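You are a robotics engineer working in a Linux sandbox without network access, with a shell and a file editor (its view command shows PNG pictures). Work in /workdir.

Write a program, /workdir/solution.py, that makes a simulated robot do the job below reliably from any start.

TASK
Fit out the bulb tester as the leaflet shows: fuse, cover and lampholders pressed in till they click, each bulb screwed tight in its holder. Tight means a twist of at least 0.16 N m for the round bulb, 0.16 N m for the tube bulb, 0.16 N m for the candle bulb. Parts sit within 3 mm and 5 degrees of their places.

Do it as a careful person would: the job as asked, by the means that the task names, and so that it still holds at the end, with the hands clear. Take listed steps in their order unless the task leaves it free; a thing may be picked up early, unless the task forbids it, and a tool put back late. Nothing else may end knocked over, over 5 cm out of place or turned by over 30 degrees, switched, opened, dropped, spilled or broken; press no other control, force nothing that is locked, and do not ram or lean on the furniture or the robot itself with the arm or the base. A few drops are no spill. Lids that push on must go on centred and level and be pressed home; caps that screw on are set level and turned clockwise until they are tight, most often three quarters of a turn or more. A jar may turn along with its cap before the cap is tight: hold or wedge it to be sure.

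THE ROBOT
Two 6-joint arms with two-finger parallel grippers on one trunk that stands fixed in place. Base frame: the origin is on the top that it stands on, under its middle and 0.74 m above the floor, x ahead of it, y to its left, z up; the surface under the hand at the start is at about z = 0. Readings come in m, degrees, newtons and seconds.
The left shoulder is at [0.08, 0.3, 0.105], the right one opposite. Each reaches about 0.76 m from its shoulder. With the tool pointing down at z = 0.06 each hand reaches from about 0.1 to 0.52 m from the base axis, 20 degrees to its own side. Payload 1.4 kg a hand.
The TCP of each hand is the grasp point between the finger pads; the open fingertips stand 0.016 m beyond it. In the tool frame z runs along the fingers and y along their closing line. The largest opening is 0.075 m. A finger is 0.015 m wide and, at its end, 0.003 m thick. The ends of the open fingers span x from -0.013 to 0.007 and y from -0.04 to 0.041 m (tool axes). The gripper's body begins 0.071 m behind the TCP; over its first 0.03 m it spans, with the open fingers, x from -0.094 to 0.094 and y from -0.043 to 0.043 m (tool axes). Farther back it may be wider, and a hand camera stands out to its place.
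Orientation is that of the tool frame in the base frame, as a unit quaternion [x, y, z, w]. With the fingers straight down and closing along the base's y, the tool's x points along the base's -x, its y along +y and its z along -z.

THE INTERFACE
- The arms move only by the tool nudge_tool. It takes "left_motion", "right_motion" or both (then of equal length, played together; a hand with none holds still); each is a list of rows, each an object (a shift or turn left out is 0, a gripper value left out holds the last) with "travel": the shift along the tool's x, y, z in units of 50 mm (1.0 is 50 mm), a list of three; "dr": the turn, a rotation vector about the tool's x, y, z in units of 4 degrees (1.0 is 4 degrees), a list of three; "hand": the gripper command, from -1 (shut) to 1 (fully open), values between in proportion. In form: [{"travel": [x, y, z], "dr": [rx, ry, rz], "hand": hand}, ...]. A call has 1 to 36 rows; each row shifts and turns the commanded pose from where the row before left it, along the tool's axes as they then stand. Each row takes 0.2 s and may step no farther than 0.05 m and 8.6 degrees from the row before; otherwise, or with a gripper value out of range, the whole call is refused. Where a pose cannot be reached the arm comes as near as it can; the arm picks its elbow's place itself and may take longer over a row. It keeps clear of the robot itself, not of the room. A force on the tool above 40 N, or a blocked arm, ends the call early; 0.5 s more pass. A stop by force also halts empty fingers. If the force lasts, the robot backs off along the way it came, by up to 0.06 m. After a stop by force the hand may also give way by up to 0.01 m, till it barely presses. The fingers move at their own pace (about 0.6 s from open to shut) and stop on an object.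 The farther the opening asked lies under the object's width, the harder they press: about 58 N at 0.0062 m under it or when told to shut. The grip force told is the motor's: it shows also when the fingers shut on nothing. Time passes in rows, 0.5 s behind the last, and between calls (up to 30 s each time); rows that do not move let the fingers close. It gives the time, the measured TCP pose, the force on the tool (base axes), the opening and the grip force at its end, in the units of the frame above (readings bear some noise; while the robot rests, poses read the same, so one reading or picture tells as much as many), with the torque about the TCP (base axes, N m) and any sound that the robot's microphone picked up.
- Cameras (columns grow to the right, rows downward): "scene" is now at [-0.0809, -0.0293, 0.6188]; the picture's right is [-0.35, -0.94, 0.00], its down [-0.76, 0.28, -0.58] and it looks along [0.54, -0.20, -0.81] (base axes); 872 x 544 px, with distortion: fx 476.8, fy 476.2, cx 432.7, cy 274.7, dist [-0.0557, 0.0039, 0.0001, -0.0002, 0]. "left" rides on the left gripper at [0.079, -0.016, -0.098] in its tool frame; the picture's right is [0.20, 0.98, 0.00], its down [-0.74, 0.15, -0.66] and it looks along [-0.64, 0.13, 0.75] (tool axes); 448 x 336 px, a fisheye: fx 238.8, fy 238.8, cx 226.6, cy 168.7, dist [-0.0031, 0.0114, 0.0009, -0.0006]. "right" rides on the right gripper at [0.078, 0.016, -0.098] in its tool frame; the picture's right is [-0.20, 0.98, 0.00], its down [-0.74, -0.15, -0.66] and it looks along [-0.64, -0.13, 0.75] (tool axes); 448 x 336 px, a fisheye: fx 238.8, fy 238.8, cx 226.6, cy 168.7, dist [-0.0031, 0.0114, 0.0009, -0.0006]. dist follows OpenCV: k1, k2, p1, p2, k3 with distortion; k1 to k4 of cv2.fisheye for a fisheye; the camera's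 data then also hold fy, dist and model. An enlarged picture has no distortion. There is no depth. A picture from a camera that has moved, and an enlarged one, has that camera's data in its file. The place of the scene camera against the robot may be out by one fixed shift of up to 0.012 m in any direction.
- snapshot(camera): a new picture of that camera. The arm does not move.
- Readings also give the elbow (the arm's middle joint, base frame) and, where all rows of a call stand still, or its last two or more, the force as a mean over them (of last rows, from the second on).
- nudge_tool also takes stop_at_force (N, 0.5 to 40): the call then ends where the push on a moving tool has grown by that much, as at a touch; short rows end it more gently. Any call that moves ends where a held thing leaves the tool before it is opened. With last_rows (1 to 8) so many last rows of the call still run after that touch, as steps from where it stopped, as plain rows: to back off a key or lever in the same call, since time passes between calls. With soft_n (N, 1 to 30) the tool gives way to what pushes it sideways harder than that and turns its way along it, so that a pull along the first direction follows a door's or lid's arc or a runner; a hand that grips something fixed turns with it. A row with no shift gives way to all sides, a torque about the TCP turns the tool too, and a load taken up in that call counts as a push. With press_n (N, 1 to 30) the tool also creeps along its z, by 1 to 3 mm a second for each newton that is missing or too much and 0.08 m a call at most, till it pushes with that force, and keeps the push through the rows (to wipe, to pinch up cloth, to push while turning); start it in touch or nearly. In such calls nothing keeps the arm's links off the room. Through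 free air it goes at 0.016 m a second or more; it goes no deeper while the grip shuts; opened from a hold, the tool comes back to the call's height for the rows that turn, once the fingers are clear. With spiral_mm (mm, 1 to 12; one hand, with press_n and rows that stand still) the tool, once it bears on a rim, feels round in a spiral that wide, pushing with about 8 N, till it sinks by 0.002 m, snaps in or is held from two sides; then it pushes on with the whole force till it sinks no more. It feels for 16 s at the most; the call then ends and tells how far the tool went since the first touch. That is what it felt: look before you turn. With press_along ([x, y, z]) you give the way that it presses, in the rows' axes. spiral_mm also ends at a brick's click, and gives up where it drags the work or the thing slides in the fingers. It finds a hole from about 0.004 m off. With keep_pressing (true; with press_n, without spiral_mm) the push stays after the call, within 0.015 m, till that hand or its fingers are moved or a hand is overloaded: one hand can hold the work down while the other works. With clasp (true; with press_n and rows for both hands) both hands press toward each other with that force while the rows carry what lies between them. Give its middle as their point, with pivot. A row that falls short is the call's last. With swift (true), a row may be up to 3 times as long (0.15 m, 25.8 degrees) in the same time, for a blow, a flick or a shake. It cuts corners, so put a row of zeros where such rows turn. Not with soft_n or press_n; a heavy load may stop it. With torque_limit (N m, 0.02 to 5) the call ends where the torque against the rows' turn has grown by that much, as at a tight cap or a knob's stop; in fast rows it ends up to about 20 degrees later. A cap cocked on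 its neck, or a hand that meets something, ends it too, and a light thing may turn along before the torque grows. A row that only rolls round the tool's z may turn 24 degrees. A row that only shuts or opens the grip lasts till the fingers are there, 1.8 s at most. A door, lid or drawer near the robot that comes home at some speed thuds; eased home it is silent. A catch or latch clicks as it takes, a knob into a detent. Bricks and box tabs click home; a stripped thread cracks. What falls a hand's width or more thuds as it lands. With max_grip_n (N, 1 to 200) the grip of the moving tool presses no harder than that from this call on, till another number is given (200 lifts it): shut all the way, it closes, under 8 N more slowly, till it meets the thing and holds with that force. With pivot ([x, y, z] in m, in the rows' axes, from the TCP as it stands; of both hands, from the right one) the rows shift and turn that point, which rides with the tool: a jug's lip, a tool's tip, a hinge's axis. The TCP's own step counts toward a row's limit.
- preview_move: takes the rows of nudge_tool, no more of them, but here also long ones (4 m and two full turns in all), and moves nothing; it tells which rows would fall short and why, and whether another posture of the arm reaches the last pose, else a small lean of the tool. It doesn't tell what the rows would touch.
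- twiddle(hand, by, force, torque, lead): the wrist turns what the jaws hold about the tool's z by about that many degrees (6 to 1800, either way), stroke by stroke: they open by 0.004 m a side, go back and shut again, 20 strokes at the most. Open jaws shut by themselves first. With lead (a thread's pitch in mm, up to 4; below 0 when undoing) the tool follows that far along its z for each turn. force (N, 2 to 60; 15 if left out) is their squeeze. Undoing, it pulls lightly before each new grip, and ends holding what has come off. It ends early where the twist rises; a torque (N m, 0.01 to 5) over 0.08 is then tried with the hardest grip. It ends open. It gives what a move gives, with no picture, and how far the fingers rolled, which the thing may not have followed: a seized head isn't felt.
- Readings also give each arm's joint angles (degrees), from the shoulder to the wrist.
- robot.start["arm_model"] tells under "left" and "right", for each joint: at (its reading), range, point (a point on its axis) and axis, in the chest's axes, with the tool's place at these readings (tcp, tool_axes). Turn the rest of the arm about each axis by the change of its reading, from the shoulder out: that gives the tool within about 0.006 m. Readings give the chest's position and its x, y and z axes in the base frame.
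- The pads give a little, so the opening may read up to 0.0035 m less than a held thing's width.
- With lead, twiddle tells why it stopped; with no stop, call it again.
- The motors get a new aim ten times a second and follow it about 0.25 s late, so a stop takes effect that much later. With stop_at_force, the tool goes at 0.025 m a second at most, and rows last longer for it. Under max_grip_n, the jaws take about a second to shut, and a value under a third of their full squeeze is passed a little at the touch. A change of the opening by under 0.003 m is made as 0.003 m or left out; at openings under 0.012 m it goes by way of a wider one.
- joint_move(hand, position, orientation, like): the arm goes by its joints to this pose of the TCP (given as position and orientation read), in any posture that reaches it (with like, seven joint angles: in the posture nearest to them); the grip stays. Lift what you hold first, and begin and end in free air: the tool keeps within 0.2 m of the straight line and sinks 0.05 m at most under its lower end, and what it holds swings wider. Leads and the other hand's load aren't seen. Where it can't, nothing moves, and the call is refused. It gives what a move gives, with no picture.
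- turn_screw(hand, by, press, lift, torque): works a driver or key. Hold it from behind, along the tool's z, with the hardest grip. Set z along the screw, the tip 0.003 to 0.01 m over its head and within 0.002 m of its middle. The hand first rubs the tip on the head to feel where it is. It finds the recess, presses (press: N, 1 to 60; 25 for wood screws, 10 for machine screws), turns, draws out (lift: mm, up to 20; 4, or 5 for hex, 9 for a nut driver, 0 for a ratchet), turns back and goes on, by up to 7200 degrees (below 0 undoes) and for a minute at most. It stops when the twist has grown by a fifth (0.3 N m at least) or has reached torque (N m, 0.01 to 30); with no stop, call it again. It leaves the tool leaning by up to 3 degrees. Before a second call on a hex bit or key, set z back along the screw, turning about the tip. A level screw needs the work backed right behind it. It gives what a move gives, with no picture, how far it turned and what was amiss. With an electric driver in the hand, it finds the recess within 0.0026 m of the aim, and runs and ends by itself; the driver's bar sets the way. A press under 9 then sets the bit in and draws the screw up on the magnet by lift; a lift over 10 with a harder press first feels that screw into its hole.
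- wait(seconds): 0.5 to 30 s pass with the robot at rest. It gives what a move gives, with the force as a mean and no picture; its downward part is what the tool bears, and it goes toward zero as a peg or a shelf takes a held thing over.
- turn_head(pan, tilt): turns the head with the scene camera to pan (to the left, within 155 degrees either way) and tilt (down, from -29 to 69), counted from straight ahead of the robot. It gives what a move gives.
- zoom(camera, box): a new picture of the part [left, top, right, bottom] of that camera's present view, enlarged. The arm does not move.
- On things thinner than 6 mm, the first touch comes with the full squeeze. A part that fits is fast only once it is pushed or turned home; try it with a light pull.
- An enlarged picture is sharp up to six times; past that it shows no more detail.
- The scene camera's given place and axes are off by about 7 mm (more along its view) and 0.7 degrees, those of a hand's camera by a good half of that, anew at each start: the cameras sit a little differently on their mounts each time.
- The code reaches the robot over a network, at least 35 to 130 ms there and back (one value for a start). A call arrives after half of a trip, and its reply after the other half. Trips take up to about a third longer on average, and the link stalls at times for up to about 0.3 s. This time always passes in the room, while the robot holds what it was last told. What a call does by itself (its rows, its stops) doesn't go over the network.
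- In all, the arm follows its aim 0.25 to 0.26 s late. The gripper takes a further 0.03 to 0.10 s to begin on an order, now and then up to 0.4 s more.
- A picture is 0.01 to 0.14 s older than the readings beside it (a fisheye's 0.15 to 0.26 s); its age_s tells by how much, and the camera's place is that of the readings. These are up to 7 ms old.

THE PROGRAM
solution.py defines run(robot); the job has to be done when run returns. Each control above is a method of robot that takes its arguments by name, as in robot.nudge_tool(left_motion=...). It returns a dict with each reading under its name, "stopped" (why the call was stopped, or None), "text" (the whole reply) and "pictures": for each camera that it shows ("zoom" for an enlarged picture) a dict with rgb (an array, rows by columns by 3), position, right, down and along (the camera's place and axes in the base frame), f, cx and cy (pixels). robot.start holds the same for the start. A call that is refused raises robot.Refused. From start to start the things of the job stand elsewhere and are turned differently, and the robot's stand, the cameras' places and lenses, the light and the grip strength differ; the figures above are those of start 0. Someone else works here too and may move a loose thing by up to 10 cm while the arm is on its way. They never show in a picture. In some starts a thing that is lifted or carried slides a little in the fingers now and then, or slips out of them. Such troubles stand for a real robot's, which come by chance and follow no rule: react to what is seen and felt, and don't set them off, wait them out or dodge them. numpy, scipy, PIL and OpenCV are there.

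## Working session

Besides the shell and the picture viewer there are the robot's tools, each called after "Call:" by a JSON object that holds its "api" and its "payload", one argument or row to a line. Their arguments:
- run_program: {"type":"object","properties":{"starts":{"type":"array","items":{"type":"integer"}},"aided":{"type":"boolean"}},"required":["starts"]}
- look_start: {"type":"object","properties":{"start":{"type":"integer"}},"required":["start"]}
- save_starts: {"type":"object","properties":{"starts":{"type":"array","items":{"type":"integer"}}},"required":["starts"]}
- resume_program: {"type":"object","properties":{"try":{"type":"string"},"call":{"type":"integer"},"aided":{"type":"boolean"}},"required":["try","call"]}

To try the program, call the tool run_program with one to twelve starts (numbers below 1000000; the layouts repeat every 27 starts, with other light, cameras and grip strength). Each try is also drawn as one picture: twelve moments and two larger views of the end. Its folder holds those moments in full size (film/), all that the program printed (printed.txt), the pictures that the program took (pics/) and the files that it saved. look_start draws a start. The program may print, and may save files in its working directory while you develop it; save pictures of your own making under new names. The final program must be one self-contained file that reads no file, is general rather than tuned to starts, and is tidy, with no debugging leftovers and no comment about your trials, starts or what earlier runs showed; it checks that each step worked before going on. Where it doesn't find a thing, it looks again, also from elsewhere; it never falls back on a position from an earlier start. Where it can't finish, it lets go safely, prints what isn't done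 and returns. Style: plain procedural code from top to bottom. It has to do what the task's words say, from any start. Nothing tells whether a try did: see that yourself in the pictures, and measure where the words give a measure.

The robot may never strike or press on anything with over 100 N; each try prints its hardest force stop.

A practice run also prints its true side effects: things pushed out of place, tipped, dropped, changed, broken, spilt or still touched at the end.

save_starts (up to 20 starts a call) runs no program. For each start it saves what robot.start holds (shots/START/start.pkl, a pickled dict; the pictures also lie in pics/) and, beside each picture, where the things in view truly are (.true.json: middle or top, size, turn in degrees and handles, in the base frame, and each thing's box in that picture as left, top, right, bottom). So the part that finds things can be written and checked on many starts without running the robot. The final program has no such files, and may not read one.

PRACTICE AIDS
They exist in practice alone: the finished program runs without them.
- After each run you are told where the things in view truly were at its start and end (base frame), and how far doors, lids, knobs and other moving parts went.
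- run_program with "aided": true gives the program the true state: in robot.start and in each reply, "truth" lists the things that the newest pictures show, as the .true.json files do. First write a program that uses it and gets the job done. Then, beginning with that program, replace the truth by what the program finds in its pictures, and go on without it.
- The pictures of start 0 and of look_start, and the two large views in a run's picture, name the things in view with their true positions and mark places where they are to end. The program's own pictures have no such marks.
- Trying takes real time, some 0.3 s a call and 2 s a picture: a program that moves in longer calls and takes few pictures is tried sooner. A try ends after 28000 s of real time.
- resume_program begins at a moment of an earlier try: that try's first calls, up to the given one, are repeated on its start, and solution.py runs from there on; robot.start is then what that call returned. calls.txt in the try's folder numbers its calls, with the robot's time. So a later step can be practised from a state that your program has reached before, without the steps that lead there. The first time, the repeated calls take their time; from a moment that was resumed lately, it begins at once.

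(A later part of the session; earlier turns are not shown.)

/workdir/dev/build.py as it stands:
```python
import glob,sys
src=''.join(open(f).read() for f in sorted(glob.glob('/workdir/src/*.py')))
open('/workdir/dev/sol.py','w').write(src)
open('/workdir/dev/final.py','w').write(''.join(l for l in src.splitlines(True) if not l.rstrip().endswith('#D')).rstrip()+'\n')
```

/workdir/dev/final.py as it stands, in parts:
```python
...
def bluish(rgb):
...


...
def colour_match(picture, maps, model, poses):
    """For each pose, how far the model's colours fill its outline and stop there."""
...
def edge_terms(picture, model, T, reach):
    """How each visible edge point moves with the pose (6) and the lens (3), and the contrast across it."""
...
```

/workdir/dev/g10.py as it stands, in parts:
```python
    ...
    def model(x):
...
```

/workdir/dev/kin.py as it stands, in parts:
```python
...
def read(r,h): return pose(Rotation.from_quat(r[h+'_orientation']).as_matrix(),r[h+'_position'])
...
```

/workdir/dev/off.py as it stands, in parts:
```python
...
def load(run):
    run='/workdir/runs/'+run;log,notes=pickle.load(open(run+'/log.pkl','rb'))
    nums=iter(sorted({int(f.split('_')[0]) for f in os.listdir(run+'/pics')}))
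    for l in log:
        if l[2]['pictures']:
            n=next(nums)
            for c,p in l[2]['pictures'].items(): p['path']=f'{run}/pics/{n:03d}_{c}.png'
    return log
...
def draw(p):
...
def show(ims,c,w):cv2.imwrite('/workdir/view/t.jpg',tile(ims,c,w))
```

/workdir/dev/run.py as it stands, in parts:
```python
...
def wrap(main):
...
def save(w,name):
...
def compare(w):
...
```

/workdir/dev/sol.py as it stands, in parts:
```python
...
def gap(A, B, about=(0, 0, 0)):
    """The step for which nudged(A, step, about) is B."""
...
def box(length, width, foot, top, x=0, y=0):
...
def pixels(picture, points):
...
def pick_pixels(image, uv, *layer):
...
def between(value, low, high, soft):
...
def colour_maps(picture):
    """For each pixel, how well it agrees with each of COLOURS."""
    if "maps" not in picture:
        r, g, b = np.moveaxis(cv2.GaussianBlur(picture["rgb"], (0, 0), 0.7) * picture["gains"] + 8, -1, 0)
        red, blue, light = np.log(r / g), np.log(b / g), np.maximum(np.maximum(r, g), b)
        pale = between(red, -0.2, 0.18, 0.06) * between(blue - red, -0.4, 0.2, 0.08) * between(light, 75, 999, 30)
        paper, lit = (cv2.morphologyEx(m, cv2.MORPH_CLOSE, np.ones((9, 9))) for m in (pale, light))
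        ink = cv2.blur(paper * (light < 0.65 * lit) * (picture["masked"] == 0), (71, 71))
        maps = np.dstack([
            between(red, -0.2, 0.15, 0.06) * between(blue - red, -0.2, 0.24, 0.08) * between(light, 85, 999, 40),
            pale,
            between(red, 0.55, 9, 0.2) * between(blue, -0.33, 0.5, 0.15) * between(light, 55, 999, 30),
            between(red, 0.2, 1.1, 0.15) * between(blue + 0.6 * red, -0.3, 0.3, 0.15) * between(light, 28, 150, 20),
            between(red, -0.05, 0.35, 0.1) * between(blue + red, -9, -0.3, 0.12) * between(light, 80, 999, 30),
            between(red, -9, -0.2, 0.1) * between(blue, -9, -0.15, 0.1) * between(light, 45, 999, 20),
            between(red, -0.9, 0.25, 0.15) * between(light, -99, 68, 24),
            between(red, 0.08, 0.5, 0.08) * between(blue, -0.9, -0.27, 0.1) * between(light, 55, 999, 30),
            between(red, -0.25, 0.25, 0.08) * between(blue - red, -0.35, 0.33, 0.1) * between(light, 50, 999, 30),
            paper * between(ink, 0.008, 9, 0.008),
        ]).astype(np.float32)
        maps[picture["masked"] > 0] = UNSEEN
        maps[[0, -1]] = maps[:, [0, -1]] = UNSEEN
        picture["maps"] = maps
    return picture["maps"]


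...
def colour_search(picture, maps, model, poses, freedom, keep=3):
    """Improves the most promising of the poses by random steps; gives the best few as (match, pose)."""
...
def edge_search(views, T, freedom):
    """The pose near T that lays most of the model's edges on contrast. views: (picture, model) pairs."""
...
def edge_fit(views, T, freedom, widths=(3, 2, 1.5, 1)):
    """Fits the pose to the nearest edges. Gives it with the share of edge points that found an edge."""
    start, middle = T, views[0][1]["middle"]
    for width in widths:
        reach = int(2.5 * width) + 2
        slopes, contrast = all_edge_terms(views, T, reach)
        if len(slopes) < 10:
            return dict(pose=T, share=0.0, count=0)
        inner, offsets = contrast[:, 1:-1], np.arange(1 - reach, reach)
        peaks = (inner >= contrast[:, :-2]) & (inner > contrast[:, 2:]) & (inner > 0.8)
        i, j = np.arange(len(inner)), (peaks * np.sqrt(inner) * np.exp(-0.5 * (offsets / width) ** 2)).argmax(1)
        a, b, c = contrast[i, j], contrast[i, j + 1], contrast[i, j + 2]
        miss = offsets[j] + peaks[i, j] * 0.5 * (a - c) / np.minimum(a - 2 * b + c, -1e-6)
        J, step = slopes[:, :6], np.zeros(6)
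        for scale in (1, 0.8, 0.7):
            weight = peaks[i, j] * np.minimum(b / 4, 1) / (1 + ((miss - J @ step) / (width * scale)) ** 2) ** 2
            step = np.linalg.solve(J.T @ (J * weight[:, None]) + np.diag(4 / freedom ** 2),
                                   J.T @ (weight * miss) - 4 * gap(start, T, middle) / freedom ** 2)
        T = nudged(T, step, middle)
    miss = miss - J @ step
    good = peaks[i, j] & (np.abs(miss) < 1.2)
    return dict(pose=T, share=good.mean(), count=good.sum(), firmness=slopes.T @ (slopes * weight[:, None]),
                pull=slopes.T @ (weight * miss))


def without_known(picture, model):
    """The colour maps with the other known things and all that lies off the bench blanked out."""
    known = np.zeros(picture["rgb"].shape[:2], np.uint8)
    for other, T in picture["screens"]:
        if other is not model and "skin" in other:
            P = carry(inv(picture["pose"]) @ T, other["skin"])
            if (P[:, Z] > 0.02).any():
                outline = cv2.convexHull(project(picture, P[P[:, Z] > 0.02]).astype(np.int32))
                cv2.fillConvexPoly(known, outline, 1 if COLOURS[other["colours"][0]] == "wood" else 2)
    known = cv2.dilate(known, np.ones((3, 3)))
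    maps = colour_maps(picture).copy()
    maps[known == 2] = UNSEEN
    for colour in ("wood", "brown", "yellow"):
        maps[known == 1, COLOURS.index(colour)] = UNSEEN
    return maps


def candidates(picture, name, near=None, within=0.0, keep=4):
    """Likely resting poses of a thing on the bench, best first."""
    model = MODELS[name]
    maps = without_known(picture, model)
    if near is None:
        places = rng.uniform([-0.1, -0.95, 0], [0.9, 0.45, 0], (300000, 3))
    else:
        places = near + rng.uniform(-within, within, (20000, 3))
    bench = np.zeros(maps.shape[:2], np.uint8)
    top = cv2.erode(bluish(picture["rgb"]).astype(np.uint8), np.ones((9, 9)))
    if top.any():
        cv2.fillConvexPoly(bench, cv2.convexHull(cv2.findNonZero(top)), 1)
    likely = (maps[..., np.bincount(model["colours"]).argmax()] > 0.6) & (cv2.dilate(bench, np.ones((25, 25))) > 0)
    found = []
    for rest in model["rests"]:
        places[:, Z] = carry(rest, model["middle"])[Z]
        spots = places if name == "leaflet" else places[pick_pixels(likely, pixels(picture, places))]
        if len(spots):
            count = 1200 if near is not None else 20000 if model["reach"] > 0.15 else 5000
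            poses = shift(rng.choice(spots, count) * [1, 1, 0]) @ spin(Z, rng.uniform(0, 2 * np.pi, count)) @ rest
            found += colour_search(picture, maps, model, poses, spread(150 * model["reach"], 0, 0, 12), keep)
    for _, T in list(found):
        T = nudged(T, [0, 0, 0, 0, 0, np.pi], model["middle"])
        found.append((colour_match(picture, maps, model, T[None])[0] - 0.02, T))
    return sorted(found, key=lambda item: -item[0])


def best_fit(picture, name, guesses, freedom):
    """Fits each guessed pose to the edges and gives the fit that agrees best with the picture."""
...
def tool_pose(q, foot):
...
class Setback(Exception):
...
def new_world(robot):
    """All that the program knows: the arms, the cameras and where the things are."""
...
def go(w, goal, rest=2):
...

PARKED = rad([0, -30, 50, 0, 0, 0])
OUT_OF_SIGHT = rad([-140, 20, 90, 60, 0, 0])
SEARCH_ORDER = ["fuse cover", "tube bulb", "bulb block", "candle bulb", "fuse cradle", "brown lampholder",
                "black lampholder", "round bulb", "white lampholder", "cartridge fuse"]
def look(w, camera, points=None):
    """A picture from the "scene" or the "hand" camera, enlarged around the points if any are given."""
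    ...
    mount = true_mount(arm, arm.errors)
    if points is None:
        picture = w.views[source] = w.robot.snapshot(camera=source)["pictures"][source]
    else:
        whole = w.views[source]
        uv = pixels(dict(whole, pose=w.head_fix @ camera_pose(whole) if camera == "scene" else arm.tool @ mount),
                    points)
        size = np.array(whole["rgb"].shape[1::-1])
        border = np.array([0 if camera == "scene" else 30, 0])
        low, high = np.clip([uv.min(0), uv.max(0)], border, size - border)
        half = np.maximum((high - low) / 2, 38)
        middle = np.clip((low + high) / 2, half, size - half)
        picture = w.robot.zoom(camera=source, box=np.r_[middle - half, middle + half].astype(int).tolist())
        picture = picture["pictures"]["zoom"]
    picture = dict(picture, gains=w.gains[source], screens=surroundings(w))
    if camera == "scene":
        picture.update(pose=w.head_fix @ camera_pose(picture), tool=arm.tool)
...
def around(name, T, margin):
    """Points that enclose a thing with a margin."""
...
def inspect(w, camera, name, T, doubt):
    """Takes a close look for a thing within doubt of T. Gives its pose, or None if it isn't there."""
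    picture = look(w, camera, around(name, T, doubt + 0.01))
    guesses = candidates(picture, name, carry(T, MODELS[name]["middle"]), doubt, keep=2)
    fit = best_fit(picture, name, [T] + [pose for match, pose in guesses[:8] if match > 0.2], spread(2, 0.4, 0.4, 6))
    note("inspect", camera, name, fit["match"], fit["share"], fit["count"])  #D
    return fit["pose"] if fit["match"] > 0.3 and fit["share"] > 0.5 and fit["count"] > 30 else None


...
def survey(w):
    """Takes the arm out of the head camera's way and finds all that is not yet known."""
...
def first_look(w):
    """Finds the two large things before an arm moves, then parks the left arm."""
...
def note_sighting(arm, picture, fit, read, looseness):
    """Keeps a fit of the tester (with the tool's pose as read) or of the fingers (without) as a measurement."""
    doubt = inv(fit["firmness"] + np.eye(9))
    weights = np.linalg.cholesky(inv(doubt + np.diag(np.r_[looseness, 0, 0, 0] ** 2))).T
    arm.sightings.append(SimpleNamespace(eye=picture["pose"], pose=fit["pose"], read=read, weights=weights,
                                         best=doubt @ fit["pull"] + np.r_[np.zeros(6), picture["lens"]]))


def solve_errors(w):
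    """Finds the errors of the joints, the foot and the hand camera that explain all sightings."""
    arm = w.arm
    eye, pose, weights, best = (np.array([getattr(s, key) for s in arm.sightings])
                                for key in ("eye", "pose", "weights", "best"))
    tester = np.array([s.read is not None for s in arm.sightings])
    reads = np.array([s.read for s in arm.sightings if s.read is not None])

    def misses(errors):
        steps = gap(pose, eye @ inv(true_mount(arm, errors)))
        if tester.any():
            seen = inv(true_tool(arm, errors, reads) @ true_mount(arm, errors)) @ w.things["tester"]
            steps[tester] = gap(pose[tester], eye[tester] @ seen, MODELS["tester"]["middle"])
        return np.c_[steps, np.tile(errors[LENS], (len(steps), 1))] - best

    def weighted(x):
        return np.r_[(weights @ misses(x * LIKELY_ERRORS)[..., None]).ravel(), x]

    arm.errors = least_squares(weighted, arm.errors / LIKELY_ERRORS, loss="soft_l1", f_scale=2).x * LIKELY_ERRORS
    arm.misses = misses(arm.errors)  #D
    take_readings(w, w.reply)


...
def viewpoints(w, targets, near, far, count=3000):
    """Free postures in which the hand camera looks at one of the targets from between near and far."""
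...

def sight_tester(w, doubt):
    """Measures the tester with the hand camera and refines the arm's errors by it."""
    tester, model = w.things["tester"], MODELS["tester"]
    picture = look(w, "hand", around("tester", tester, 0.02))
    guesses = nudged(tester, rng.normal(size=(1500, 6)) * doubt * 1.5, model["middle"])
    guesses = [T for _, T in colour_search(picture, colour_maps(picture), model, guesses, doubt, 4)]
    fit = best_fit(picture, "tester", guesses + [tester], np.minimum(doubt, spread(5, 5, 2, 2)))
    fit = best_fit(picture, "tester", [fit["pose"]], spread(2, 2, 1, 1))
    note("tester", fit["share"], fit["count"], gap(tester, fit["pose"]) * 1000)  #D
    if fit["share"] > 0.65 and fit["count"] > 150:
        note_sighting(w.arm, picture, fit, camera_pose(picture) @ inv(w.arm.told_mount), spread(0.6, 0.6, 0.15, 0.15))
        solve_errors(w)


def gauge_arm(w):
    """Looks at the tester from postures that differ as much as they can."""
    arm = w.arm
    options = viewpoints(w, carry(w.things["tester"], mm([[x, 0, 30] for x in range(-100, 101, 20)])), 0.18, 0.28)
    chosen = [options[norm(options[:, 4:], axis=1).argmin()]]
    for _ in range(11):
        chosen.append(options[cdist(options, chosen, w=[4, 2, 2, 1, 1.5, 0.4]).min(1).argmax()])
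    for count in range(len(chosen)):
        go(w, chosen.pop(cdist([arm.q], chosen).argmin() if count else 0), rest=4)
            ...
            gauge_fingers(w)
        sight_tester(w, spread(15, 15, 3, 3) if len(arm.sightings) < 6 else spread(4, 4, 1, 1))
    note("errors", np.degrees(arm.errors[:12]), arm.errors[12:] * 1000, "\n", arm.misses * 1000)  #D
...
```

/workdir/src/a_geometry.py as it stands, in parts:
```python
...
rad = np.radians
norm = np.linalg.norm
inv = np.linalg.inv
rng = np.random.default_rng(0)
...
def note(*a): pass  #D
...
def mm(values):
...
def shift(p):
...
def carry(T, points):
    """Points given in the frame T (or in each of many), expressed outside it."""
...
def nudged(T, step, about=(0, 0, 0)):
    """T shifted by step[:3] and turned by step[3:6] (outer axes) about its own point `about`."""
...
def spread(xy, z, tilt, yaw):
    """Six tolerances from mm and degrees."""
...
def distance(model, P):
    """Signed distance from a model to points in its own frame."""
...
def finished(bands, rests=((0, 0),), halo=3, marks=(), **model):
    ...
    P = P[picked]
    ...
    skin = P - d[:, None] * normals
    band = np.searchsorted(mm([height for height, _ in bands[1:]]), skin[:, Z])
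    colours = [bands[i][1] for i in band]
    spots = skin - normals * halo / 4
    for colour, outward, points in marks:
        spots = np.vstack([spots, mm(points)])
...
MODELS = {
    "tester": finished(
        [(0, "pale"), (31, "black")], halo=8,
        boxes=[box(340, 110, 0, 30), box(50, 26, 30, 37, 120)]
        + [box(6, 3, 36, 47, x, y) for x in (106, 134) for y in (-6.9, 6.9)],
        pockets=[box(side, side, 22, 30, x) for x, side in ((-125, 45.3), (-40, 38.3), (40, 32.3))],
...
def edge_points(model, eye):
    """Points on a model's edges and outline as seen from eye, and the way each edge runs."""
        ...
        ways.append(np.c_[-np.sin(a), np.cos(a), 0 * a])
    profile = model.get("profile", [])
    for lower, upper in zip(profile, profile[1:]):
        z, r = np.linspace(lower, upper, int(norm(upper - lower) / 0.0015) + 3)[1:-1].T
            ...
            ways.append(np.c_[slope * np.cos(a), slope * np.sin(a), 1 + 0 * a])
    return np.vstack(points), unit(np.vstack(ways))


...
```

View /workdir/view/t.jpg

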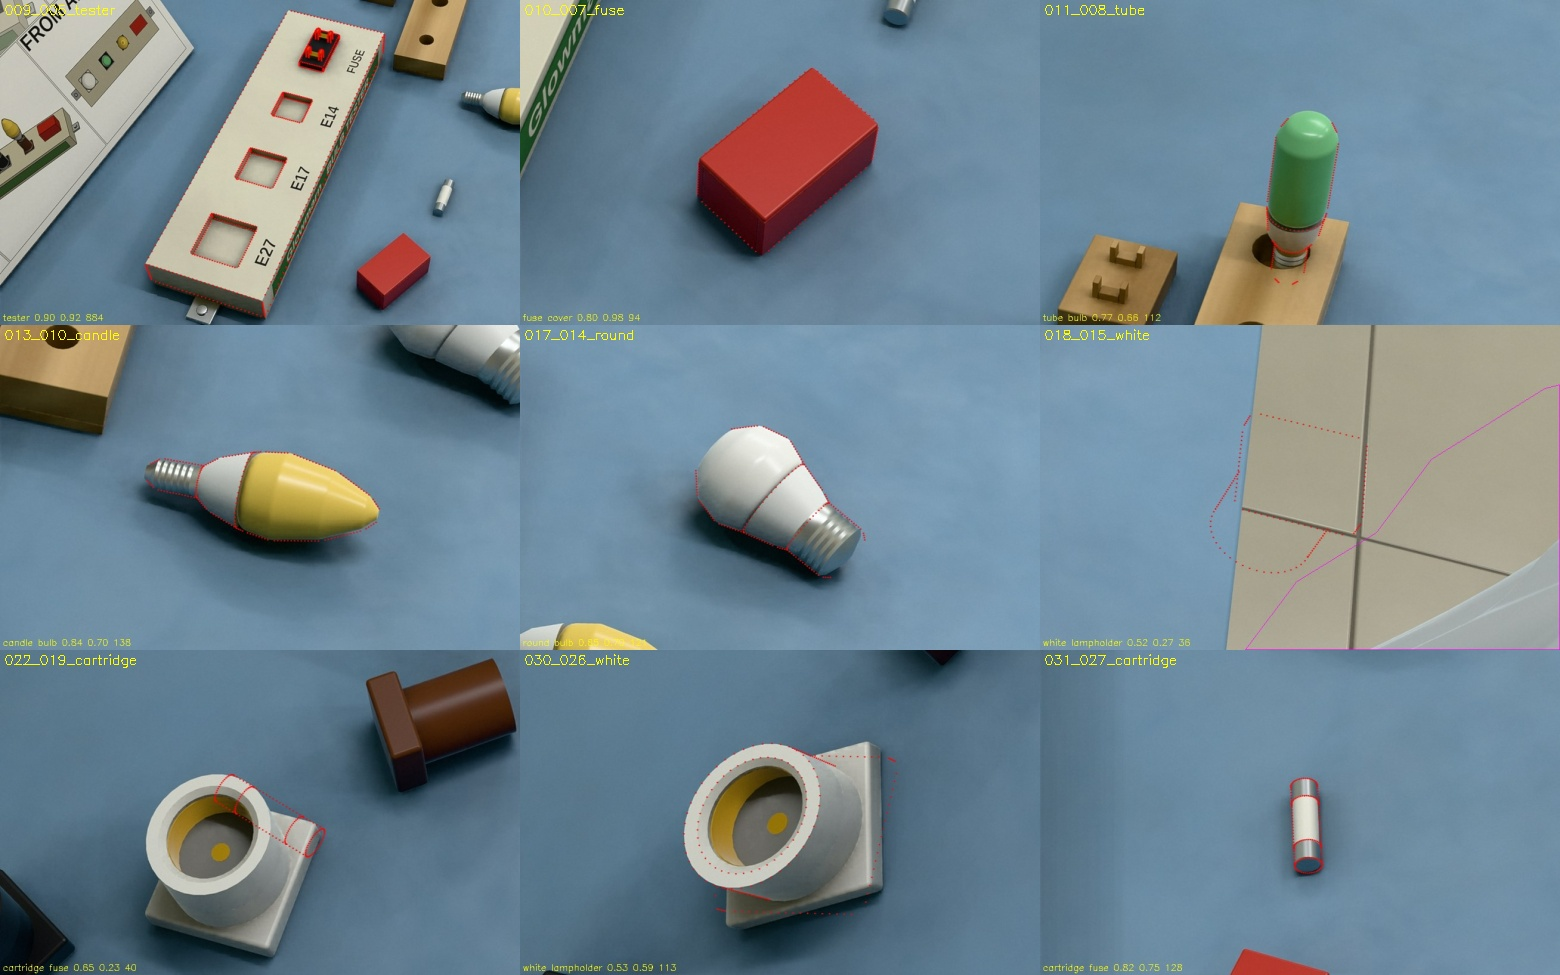

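```bash
cd /workdir; python3 - <<'E'
s=open('src/a_geometry.py').read()
s=s.replace('''    band = np.searchsorted(mm([height for height, _ in bands[1:]]), skin[:, Z])
    colours = [bands[i][1] for i in band]
    spots = skin - normals * halo / 4
''','''    closed = distance(model, skin) < 0.001
    spots, normals = (skin - normals * halo / 4)[closed], normals[closed]
    colours = [bands[i][1] for i in np.searchsorted(mm([height for height, _ in bands[1:]]), skin[closed, Z])]
''')
a=s.index('    profile = model.get("profile", [])\n    for lower');b=s.index('    return np.vstack(points), unit')
s=s[:a]+'''    profile = model.get("profile", np.zeros((0, 2)))
    corners = np.vstack([profile[:1] * [1, 0], profile, profile[-1:] * [1, 0]])
    for (z, r), below, above in zip(profile, np.diff(corners, axis=0), np.diff(corners, axis=0)[1:]):
        toward = np.c_[eye[X] * np.cos(a) + eye[Y] * np.sin(a) - r, z - eye[Z] + 0 * a]
        on_outline = (toward @ below) * (toward @ above) < 0
        points.append(np.c_[r * np.cos(a), r * np.sin(a), z + 0 * a][on_outline])
        ways.append(np.c_[-np.sin(a), np.cos(a), 0 * a][on_outline])
'''+s[s.index('    for lower, upper in zip'):]
open('src/a_geometry.py','w').write(s)
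s=open('src/b_vision.py').read()
s=s.replace('between(red, -0.2, 0.15, 0.06) * between(blue - red, -0.2, 0.24, 0.08)','between(red, -0.24, 0.15, 0.06) * between(blue - red, -0.2, 0.3, 0.08)')
s=s.replace('''    likely = (maps[..., np.bincount(model["colours"]).argmax()] > 0.6) & (cv2.dilate(bench, np.ones((25, 25))) > 0)
''','''    if near is None:
        places = places[pick_pixels(bench, pixels(picture, places)) > 0]
    likely = maps[..., np.bincount(model["colours"]).argmax()] > 0.6
''').replace(' and all that lies off the bench blanked',' blanked')
s=s.replace('''    good = peaks[i, j] & (np.abs(miss) < 1.2)''','''    good = peaks[i, j] & (np.abs(miss) < np.maximum(1.2, 0.0004 * norm(J[:, :3], axis=1)))''')
s=s.replace('''                pull=slopes.T @ (weight * miss))''','''                miss=miss, weight=weight,  #D
                pull=slopes.T @ (weight * miss))''')
open('src/b_vision.py','w').write(s)
s=open('src/e_looking.py').read()
s=s.replace('[0, -30, 50, 0, 0, 0]','[0, -25, 80, 0, 0, 0]').replace('np.array([0 if camera == "scene" else 30, 0])','np.array([0, 0] if camera == "scene" else [60, 10])')
s=s.replace('''    note("inspect"''','''    if fit["count"]:
        turns = np.outer(rad([0, -30, -15, 15, 30, 45]), [0, 0, 0, 0, 0, 1])
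        fit = best_fit(picture, name, nudged(fit["pose"], turns, MODELS[name]["middle"]), spread(0.7, 0.4, 0.4, 5))
    note("inspect"''')
a=s.index('    guesses = nudged(tester, rng');b=s.index('    note("tester"')
s=s[:a]+'''    guesses = [tester]
    if len(w.arm.sightings) < 6:
        doubt = spread(15, 15, 3, 3)
        poses = nudged(tester, rng.normal(size=(1500, 6)) * doubt * 1.5, model["middle"])
        guesses += [T for _, T in colour_search(picture, colour_maps(picture), model, poses, doubt, 4)]
    T = best_fit(picture, "tester", guesses, spread(4, 4, 1.5, 1.5))["pose"]
    halves = [model["skin"][side * model["skin"][:, X] > 0] * 1.05 for side in (1, -1)]
    views = [(look(w, "hand", carry(T, half)), model) for half in halves]
    fit = edge_fit(views, edge_search(views, T, spread(1, 1, 0.5, 0.5)), spread(5, 5, 2, 2))
'''+s[b:]
s=s.replace('def sight_tester(w, doubt):','def sight_tester(w):').replace('sight_tester(w, spread(15, 15, 3, 3) if len(arm.sightings) < 6 else spread(4, 4, 1, 1))','sight_tester(w)')
s=s.replace('inv(doubt + np.diag','inv(doubt / 2 + np.diag')
s=s.replace('''    arm.misses = misses(arm.errors)  #D''','''    arm.misses = (misses(arm.errors) + best)[:, :6]  #D''')
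open('src/e_looking.py','w').write(s)
E
cat > solution.py <<'E'
import sys; sys.path.insert(0,'/workdir/dev')
from run import *
from sol import *
import sol
def main(robot):
    w=new_world(robot)
    first_look(w);survey(w);compare(w)
    gauge_arm(w);save(w,'a');D=[]
    for name in SEARCH_ORDER:
        if name not in w.things or 'block' in name: continue
        T=w.things[name];O=viewpoints(w,[carry(T,MODELS[name]['middle'])],.19,.22)
        if not len(O): continue
        E=(tool_pose(O,w.arm.foot)@w.arm.told_mount)[:,:3,3];ch=[E[:,2].argmax()]
        for _ in range(3): ch.append((cdist(E,E[ch]).min(1)-.02*cdist(O,O[ch[-1:]])[:,0]).argmax())
        for i in ch:
            go(w,O[i],rest=4);p=look(w,'hand',around(name,T,.012));p['screens']=[];D.append((name,T,p))
    pickle.dump(D,open('views.pkl','wb'))
run=wrap(main)
E
python3 dev/build.py
```

```text
(no output)
```

Call:
{"api": "run_program", "payload": {
  "starts": [2,17],
  "aided": true
}}

```text
start 2: the program ran to its end; ended at 291 s after 159 calls; force stops 0; side effects: none; picture: runs/011_start2/film.png
truly, at the start (base frame, m): white lampholder middle [0.296, 0.077, 0.022], turned -129.0 degrees; round bulb middle [0.164, -0.235, 0.019], turned -160.0 degrees; black lampholder middle [0.201, 0.109, 0.022], turned 10.0 degrees; tube bulb middle [0.24, -0.197, 0.014], turned -120.0 degrees; brown lampholder middle [0.108, 0.045, 0.015], turned -94.0 degrees; candle bulb middle [0.457, -0.559, 0.017], turned -74.0 degrees; cartridge fuse middle [0.342, -0.291, 0.005], turned -23.0 degrees; fuse cover middle [0.35, -0.008, 0.014], turned -5.0 degrees; fuse cradle middle [0.495, -0.325, 0.012], turned -45.0 degrees; bulb block middle [0.438, -0.396, 0.012], turned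 -45.0 degrees; leaflet middle [0.562, 0.085, 0.133], turned -57.0 degrees
truly, at the end (base frame, m): white lampholder middle [0.296, 0.077, 0.022], turned -129.0 degrees; round bulb middle [0.164, -0.235, 0.019], turned -160.0 degrees; black lampholder middle [0.201, 0.109, 0.022], turned 10.0 degrees; tube bulb middle [0.24, -0.197, 0.014], turned -120.0 degrees; brown lampholder middle [0.108, 0.045, 0.015], turned -94.0 degrees; candle bulb middle [0.457, -0.559, 0.017], turned -74.0 degrees; cartridge fuse middle [0.342, -0.291, 0.005], turned -23.0 degrees; fuse cover middle [0.35, -0.008, 0.014], turned -5.0 degrees; bulb block middle [0.438, -0.396, 0.012], turned -45.0 degrees; fuse cradle middle [0.495, -0.325, 0.012], turned -45.0 degrees

start 17: the program ran to its end; ended at 289 s after 156 calls; force stops 0; side effects: none; picture: runs/011_start17/film.png
truly, at the start (base frame, m): white lampholder middle [0.254, -0.294, 0.022], turned -27.0 degrees; round bulb middle [0.585, -0.167, 0.019], turned 22.0 degrees; black lampholder middle [0.204, -0.192, 0.022], turned 144.0 degrees; tube bulb middle [0.298, -0.146, 0.014], turned -125.0 degrees; brown lampholder middle [0.252, 0.139, 0.015], turned 91.0 degrees; candle bulb middle [0.616, -0.342, 0.017], turned 57.0 degrees; cartridge fuse middle [0.515, -0.235, 0.005], turned 13.0 degrees; fuse cover middle [0.124, 0.07, 0.014], turned 133.0 degrees; bulb block middle [0.474, -0.361, 0.012], turned -45.0 degrees; fuse cradle middle [0.53, -0.29, 0.012], turned -45.0 degrees; leaflet middle [0.641, 0.051, 0.133], turned -52.0 degrees
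truly, at the end (base frame, m): white lampholder middle [0.254, -0.294, 0.022], turned -27.0 degrees; round bulb middle [0.585, -0.167, 0.019], turned 22.0 degrees; black lampholder middle [0.204, -0.192, 0.022], turned 144.0 degrees; tube bulb middle [0.298, -0.146, 0.014], turned -125.0 degrees; brown lampholder middle [0.252, 0.139, 0.015], turned 91.0 degrees; candle bulb middle [0.616, -0.342, 0.017], turned 57.0 degrees; cartridge fuse middle [0.515, -0.235, 0.005], turned 13.0 degrees; fuse cover middle [0.124, 0.07, 0.014], turned 133.0 degrees; fuse cradle middle [0.53, -0.29, 0.012], turned -45.0 degrees; bulb block middle [0.474, -0.361, 0.012], turned -45.0 degrees; leaflet middle [0.641, 0.051, 0.133], turned -52.0 degrees
```

```bash
cd /workdir; for s in 2 17; do grep "inspect" runs/011_start$s/notes.txt | cut -d' ' -f6- | tr '\n' '|'; echo; grep -A14 "errors" runs/011_start$s/notes.txt | (head -1; tail -6); grep "vs truth\|tester" runs/011_start$s/notes.txt | (head -1; tail -6) ; tail -2 runs/011_start$s/notes.txt; done
```

```text
fuse cover 0.203 0.99 95|fuse cover 0.256 0.99 95|fuse cover 0.0814 0.409 27|tube bulb 0.922 0.867 202|bulb block 0.788 0.667 138|candle bulb 0.879 0.714 175|fuse cradle 0.639 0.791 238|brown lampholder 0.42 0.947 216|black lampholder 0.582 0.881 207|round bulb 0.839 0.729 159|white lampholder 0.788 0.923 217|cartridge fuse 0.82 0.865 186|fuse cover 0.147 0.385 25|fuse cover 0.159 0.257 19|fuse cover 0.344 1 96|
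[85 114s r130] errors [-0.03  0.28  1.1   1.59 -1.05 -5.36  0.    0.05 -0.06  0.76  0.63  0.  ] [  8.97   6.62  -5.32  -1.77 -17.42  -4.64  -3.63   2.67  -3.75   1.74   0.45   4.64   2.04   1.35   3.78] 
[29 45s r65] vs truth whila [-4  4 -2] roubu [-4  5 -1] blala [-4  3 -2] tubbu [-4  5 -1] brola [-4  3 -1] canbu [-5  7 -1] carfu [-6  6  0] fusco [-5  4 -1] fuscr [-6  6 -2] bulbl [-4  6 -1] leale [ 2  3 -7]
[157 287s r245] path [46. 46. 46. 46. 47. 48. 49. 50. 50. 50. 50. 50. 50.] 45.9
[158 291s r247] travel [  -1.42   -5.96  118.31   64.95   -5.58 -104.49] miss [-0.33 -0.43  0.21] [-0.26  0.18 -0.19]
fuse cover 0.289 0.958 92|fuse cover 0.235 0.729 70|fuse cover 0.234 0.708 68|tube bulb 0.923 0.884 206|bulb block 0.759 0.667 138|candle bulb 0.887 0.934 239|fuse cradle 0.56 0.781 235|brown lampholder 0.227 0.772 122|brown lampholder 0.257 0.289 41|black lampholder 0.449 0.86 203|round bulb 0.868 0.983 175|white lampholder 0.834 0.848 201|cartridge fuse 0.823 0.91 193|fuse cover 0.308 0.958 92|brown lampholder 0.289 0.227 53|brown lampholder 0.304 0.271 39|brown lampholder 0.0652 0.599 136|brown lampholder 0.125 0.407 55|
[89 122s r142] errors [-0.08  0.13  0.22  0.29 -0.61 -1.19  0.    0.05 -0.01  0.64  1.07  0.25] [ -2.55  -2.12  -4.44  -3.44 -11.45 -12.74  -0.29   3.    -1.83  -0.16   1.97  -0.26  -0.19   0.4    1.1 ] 
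[32 48s r73] vs truth whila [-5 -4 -1] roubu [-8 -7  0] blala [-5 -3 -1] tubbu [-5 -4 -1] brola MISSING canbu [-11  -5   0] carfu [-10  -5   0] fusco [-3 -5 -1] bulbl [-7 -5 -2] fuscr [-8 -5 -1] leale [ 2 -9 -6]
[154 286s r247] path [49. 49. 49. 49. 50. 50. 49. 49. 48. 47. 47. 46. 46.] 46
[155 288s r249] travel [  19.31   35.18   73.11   68.63   15.14 -100.09] miss [-0.78  0.02 -3.91] [0.12 0.63 0.22]
```

```bash
cd /workdir/dev; export OMP_NUM_THREADS=1; grep -A14 errors ../runs/011_start17/notes.txt | tail -14 | cut -c1-60 | head -0; sed -n '/errors/,/SAVED/p' ../runs/011_start17/notes.txt | cut -c1-70; cat > t3.py <<'E'
from off import *
ims=[]
for run in ['011_start2','011_start17']:
    log=load(run)
    G={}
    for l in log:
        for c,p in l[2]['pictures'].items():
            rgb=cv2.imread(p['path'])[...,::-1].copy();b=bluish(rgb)
            if b.mean()>.15:G.setdefault(l[1].get('camera',c),[]).append(np.median(rgb[b],0))
    for c,g in G.items():print(run,c,g[0],np.percentile(g,[5,50,95],axis=0).round().tolist())
    D=pickle.load(open(f'../runs/{run}/views.pkl','rb'))
    for name in SEARCH_ORDER:
        V=[(p,MODELS[name]) for n,T,p in D if n==name]
        if not V:continue
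        T=[T for n,T,p in D if n==name][0];F=spread(2,1,1,3);f=edge_fit(V,edge_search(V,T,F),F*2);T=f['pose']
        print(name,'%.2f'%f['share'],'z %.1f'%(T[2,3]*1000),'tilt %.1f'%np.degrees(np.arccos(T[2,2])),np.array([colour_match(p,colour_maps(p),m,T[None])[0] for p,m in V]))
        if run=='011_start2':ims+=[draw(p) for p,m in V[1:3]]
show(ims,6,300)
E
python3 t3.py
```

```text
[89 122s r142] errors [-0.08  0.13  0.22  0.29 -0.61 -1.19  0.    0.05
 [[ 0.17 -0.08  0.18  0.35  9.14  2.02]
 [ 0.17 -0.73 -0.26  0.26 -0.63 -1.18]
 [-0.11  0.09 -0.07  1.26  4.96  0.75]
 [ 0.34  0.03 -0.07  0.91 -0.16  2.95]
 [ 0.78 -1.29 -0.42  0.34 -1.24 -1.55]
 [ 0.5  -0.49  0.35  0.42 -2.34 -1.51]
 [-0.71  0.11  0.36 -6.13  3.39 -1.48]
 [-0.07  0.85  0.26 -1.01 -1.59  2.29]
 [ 0.1  -0.61 -0.45  0.27 -0.12 -2.68]
 [-0.13  0.82  0.03  0.54  0.88  3.47]
 [-0.14 -0.02 -0.02  0.06  0.41 -2.43]
 [ 0.4   0.59  0.16  2.01 -1.83 -1.79]
 [-0.76  0.16  0.28  0.44  0.81  4.42]]
[89 122s r142] SAVED a
011_start2 scene [ 89. 117. 134.] [[90.0, 117.0, 134.0], [100.0, 127.0, 144.0], [113.0, 145.0, 164.0]]
011_start2 right [108. 134. 148.] [[58.0, 83.0, 94.0], [88.0, 111.0, 123.0], [111.0, 137.0, 150.0]]
011_start2 left [ 82. 108. 123.] [[82.0, 108.0, 123.0], [82.0, 108.0, 123.0], [82.0, 108.0, 123.0]]
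fuse cover 0.66 z -4.8 tilt 0.1 [0.76 0.07 0.27 0.22]
tube bulb 0.81 z 8.7 tilt 89.9 [0.91 0.94 0.9  0.91]
candle bulb 0.72 z 4.9 tilt 82.6 [0.96 0.83 0.91 0.92]
fuse cradle 0.63 z -6.1 tilt 0.5 [0.72 0.61 0.4  0.76]
brown lampholder 0.74 z 11.7 tilt 93.6 [0.4  0.28 0.47 0.31]
black lampholder 0.79 z -5.6 tilt 0.4 [0.53 0.66 0.79 0.8 ]
round bulb 0.73 z 7.1 tilt 79.5 [0.95 0.86 0.82 0.87]
white lampholder 0.69 z -5.3 tilt 0.0 [0.52 0.78 0.56 0.54]
cartridge fuse 0.46 z 5.5 tilt 88.4 [0.56 0.68 0.2  0.18]
011_start17 scene [ 80. 101. 112.] [[80.0, 101.0, 112.0], [87.0, 108.0, 119.0], [103.0, 125.0, 137.0]]
011_start17 right [114. 147. 164.] [[65.0, 91.0, 105.0], [82.0, 112.0, 125.0], [107.0, 137.0, 153.0]]
011_start17 left [ 89. 122. 136.] [[89.0, 122.0, 136.0], [89.0, 122.0, 136.0], [89.0, 122.0, 136.0]]
fuse cover 0.91 z -5.2 tilt 0.7 [0.45 0.26 0.24 0.24]
tube bulb 0.58 z 9.8 tilt 89.6 [0.9  0.87 0.92 0.86]
candle bulb 0.46 z 9.2 tilt 85.0 [0.91 0.84 0.92 0.88]
fuse cradle 0.51 z -5.0 tilt 0.8 [0.67 0.56 0.47 0.74]
black lampholder 0.64 z -4.3 tilt 0.2 [0.38 0.84 0.88 0.75]
round bulb 0.61 z 6.6 tilt 78.8 [0.96 0.71 0.89 0.93]
white lampholder 0.58 z -4.0 tilt 1.1 [0.66 0.5  0.72 0.83]
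cartridge fuse 0.86 z -0.4 tilt 87.9 [0.94 0.88 0.89 0.94]
```

View /workdir/view/t.jpg

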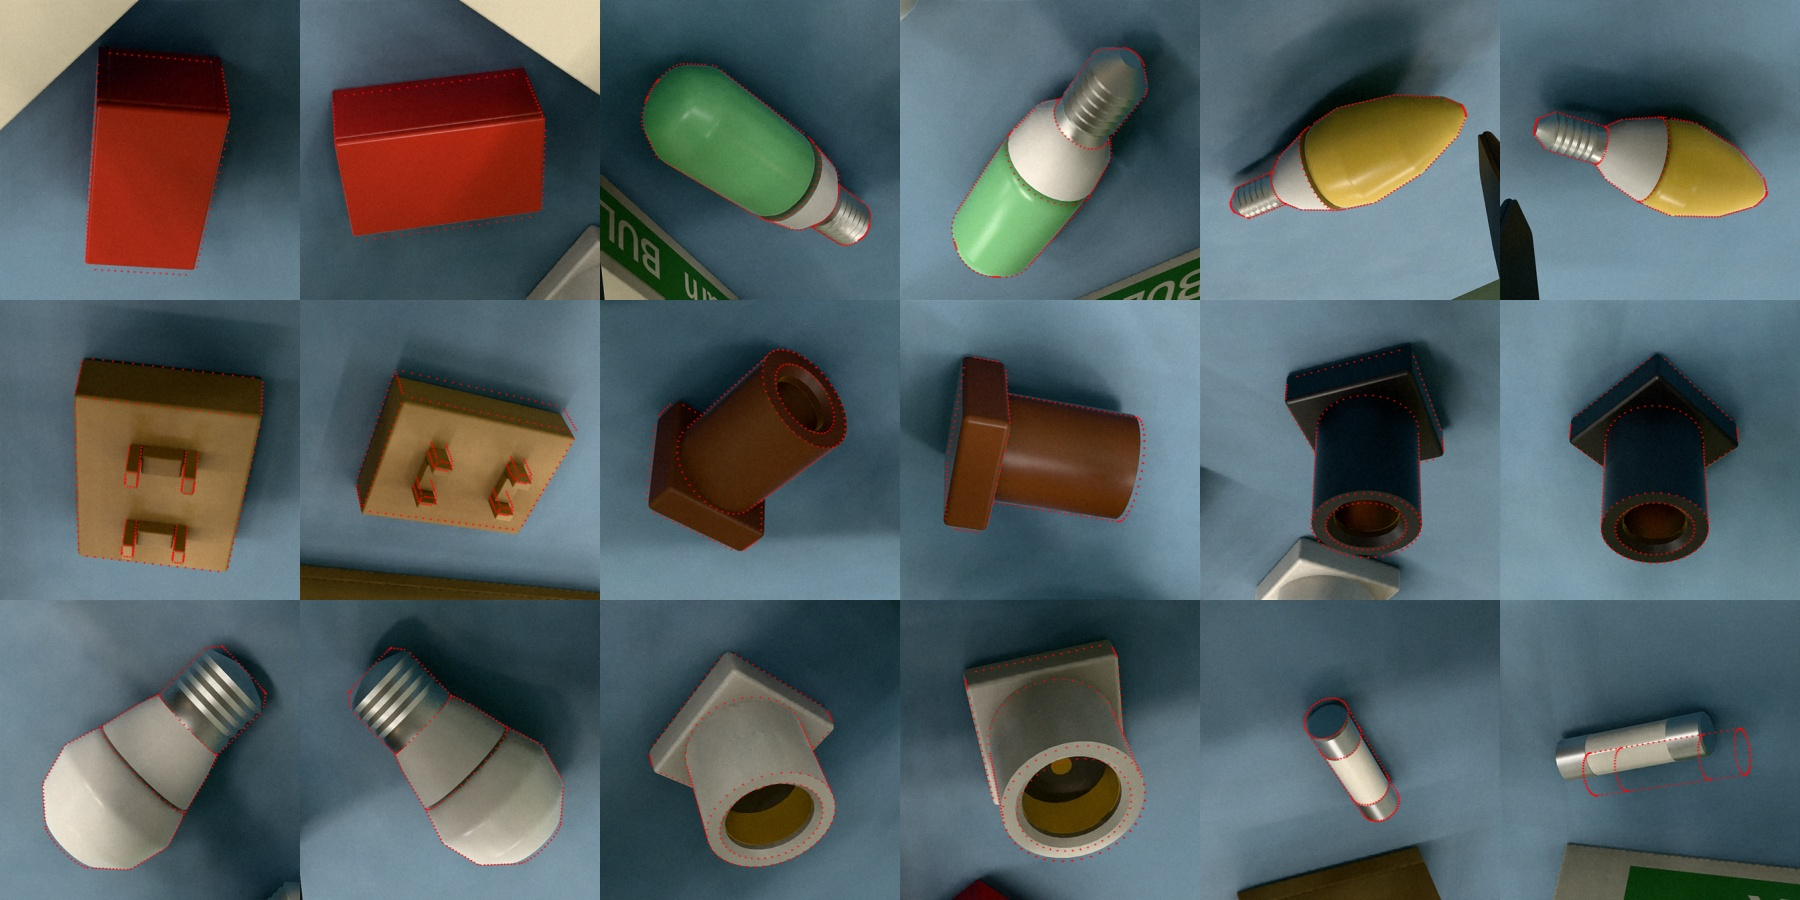

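```bash
cd /workdir/dev; export OMP_NUM_THREADS=1; cat > t4.py <<'E'
from off import *
from scipy.spatial import cKDTree
def holder(t):return dict(boxes=[box(t[0],t[0],0,t[1])],rounding=t[5]/1000,profile=mm([[t[1],t[2]],[t[3],t[2]]]),bores=mm([[0,28,t[4]-1.5]]),rings=mm([[0,t[3],t[2]],[0,t[3],t[4]]]))
def cover(t):return dict(boxes=[box(t[0],t[1],0,t[2])],rounding=t[3]/1000)
def fuse(t):return dict(profile=mm([[-t[0],t[1]],[t[0],t[1]]]),rings=mm([[0,z,t[1]] for z in(-t[0],-t[2],t[2],t[0])]))
def bulb(t):
    p=np.reshape(t,(-1,2));return dict(profile=mm(p),rings=mm([[0,*p[2]]]))
def cradle(t):return dict(boxes=[box(t[0],t[1],0,t[2])]+[box(t[3],t[4],t[2]-1,t[5],x*t[6],y*t[7]) for x in(-1,1) for y in(-1,1)])
SP={'fuse cover':(cover,[57.5,33.5,28,1]),'white lampholder':(holder,[44,10,19.7,44,15.8,1.2]),'black lampholder':(holder,[37,10,14.8,44,10.9,1.2]),'brown lampholder':(holder,[31,10,13.3,44,9.4,1.2]),'cartridge fuse':(fuse,[19,5.15,10.5]),'fuse cradle':(cradle,[60,44,13,5,3,23,14,7])}
for b in('round','tube','candle'):SP[b+' bulb']=(bulb,MODELS[b+' bulb']['profile'].ravel()*1000)
DS=[pickle.load(open(f'../runs/{run}/views.pkl','rb')) for run in ['011_start2','011_start17']];ims=[];OUT=[]
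for name,(fn,t) in SP.items():
    t=np.array(t,float);t0=t.copy();mid=MODELS[name]['middle'];mk=lambda t:dict(fn(t),middle=mid);V=[];TT=[]
    for D in DS:
        ps=[p for n,T,p in D if n==name]
        if not ps:continue
        T=shift([0,0,-.004])@[T for n,T,p in D if n==name][0];F=spread(3,1,.5,3);vs=[(p,mk(t)) for p in ps]
        T=max([edge_fit(vs,edge_search(vs,T,F*k),F) for k in(.5,1,1.5,2)],key=lambda f:f['share'])['pose']
        V+=[[p,len(TT),edge_fit([(p,mk(t))],edge_search([(p,mk(t))],T,spread(.6,.4,.1,.1)),spread(1,1,.3,.3))['pose']] for p in ps];TT.append(T)
    n=len(t)
    for wd in(3,3,2,2,1.5,1.5,1):
        N=n+6*len(V)+6*len(TT);H=np.eye(N)*1e-6;g=np.zeros(N);H[:n,:n]+=np.eye(n)/1.;g[:n]=t0-t;sh=[]
        for k,(p,r,T) in enumerate(V):
            f=edge_fit([(p,mk(t))],T,np.ones(6)*1e-9,(wd,));S=edge_terms(p,mk(t),T,1)[0];uv=p['drawn'];ac=S[:,7:]/p['f'];J=np.zeros((len(uv),N));sh.append(f['share'])
            for i in range(n):
                u=pixels(p,carry(T,edge_points(mk(t+np.eye(n)[i]*1e-4),carry(inv(T),p['pose'][:3,3]))[0]));d=u[cKDTree(u).query(uv)[1]]-uv
                J[:,i]=(d*ac).sum(1)/1e-4*(norm(d,axis=1)<.01)
            a=n+6*k;b=n+6*len(V)+6*r;J[:,a:a+6]=S[:,:6];H+=J.T@(J*f['weight'][:,None]);g+=J.T@(f['weight']*f['miss'])
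            J=np.zeros((6,N));W=1/spread(.5,.5,.2,.2);J[:,a:a+6]=np.diag(W);J[:,b:b+6]=-np.diag(W);H+=J.T@J;g+=J.T@(W*gap(T,TT[r],mid))
        x=np.linalg.solve(H,g);t+=x[:n];x=x[n:].reshape(-1,6)
        for k,v in enumerate(V):v[2]=nudged(v[2],x[k],mid)
        TT=[nudged(T,d,mid) for T,d in zip(TT,x[len(V):])]
    print(name,t.round(1).tolist(),'share',np.array(sh),'z',np.array([T[2,3]*1000 for T in TT]),np.degrees(np.arccos([T[2,2] for T in TT])))
    ims+=[draw(V[i][0]) for i in(0,-1)];OUT+=[(name,T,p) for p,r,T in V]
show(ims,6,300);pickle.dump(OUT,open('fitted.pkl','wb'))
E
python3 t4.py
```

```text
fuse cover [58.0, 34.0, 27.8, 0.6] share [1.   0.99 1.   0.99 1.   1.   1.   0.98] z [-5.95 -5.63] [0.47 0.23]
white lampholder [44.0, 11.1, 19.7, 43.9, 15.8, 1.6] share [0.98 0.94 0.96 0.96 1.   0.96 0.92 0.91] z [-4.82 -4.4 ] [0.02 0.11]
black lampholder [36.6, 10.6, 14.8, 43.8, 10.9, 1.2] share [1.   0.97 0.97 0.97 1.   0.97 0.94 0.95] z [-5.14 -4.68] [0.06 0.21]
brown lampholder [30.7, 10.0, 13.3, 44.0, 9.5, 1.1] share [1.   0.94 0.93 0.96] z [10.71] [93.47]
cartridge fuse [18.7, 5.0, 10.5] share [0.99 1.   0.98 0.99 0.99 0.97 0.91 0.99] z [-0.82 -0.09] [89.81 89.16]
fuse cradle [59.9, 43.8, 12.9, 5.7, 2.9, 22.7, 14.0, 6.9] share [0.96 0.97 0.48 0.98 0.96 0.93 0.94 0.92] z [-5.13 -4.58] [0.2  0.12]
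round bulb [0.0, 8.4, 4.3, 13.0, 23.7, 13.3, 29.0, 15.4, 43.3, 19.3, 55.8, 23.6, 69.9, 20.5, 78.5, 11.7] share [0.86 0.9  0.9  0.88 0.78 1.   0.85 0.99] z [5.88 6.37] [78.91 79.25]
tube bulb [0.1, 3.1, 4.8, 8.1, 24.1, 8.3, 30.0, 12.5, 40.1, 14.0, 44.3, 14.3, 81.9, 14.6, 89.1, 10.5, 91.1, 7.0] share [0.88 0.98 0.94 0.88 0.9  0.88 0.93 0.98] z [8.44 8.51] [89.55 89.34]
candle bulb [-0.1, 2.8, 4.9, 6.6, 24.0, 6.9, 30.0, 11.5, 42.3, 15.8, 46.8, 16.6, 58.0, 18.6, 78.0, 14.6, 94.0, 7.0, 99.1, 2.0] share [0.92 0.97 0.94 0.99 0.95 0.93 0.92 0.96] z [4.99 5.  ] [82.65 82.27]
```

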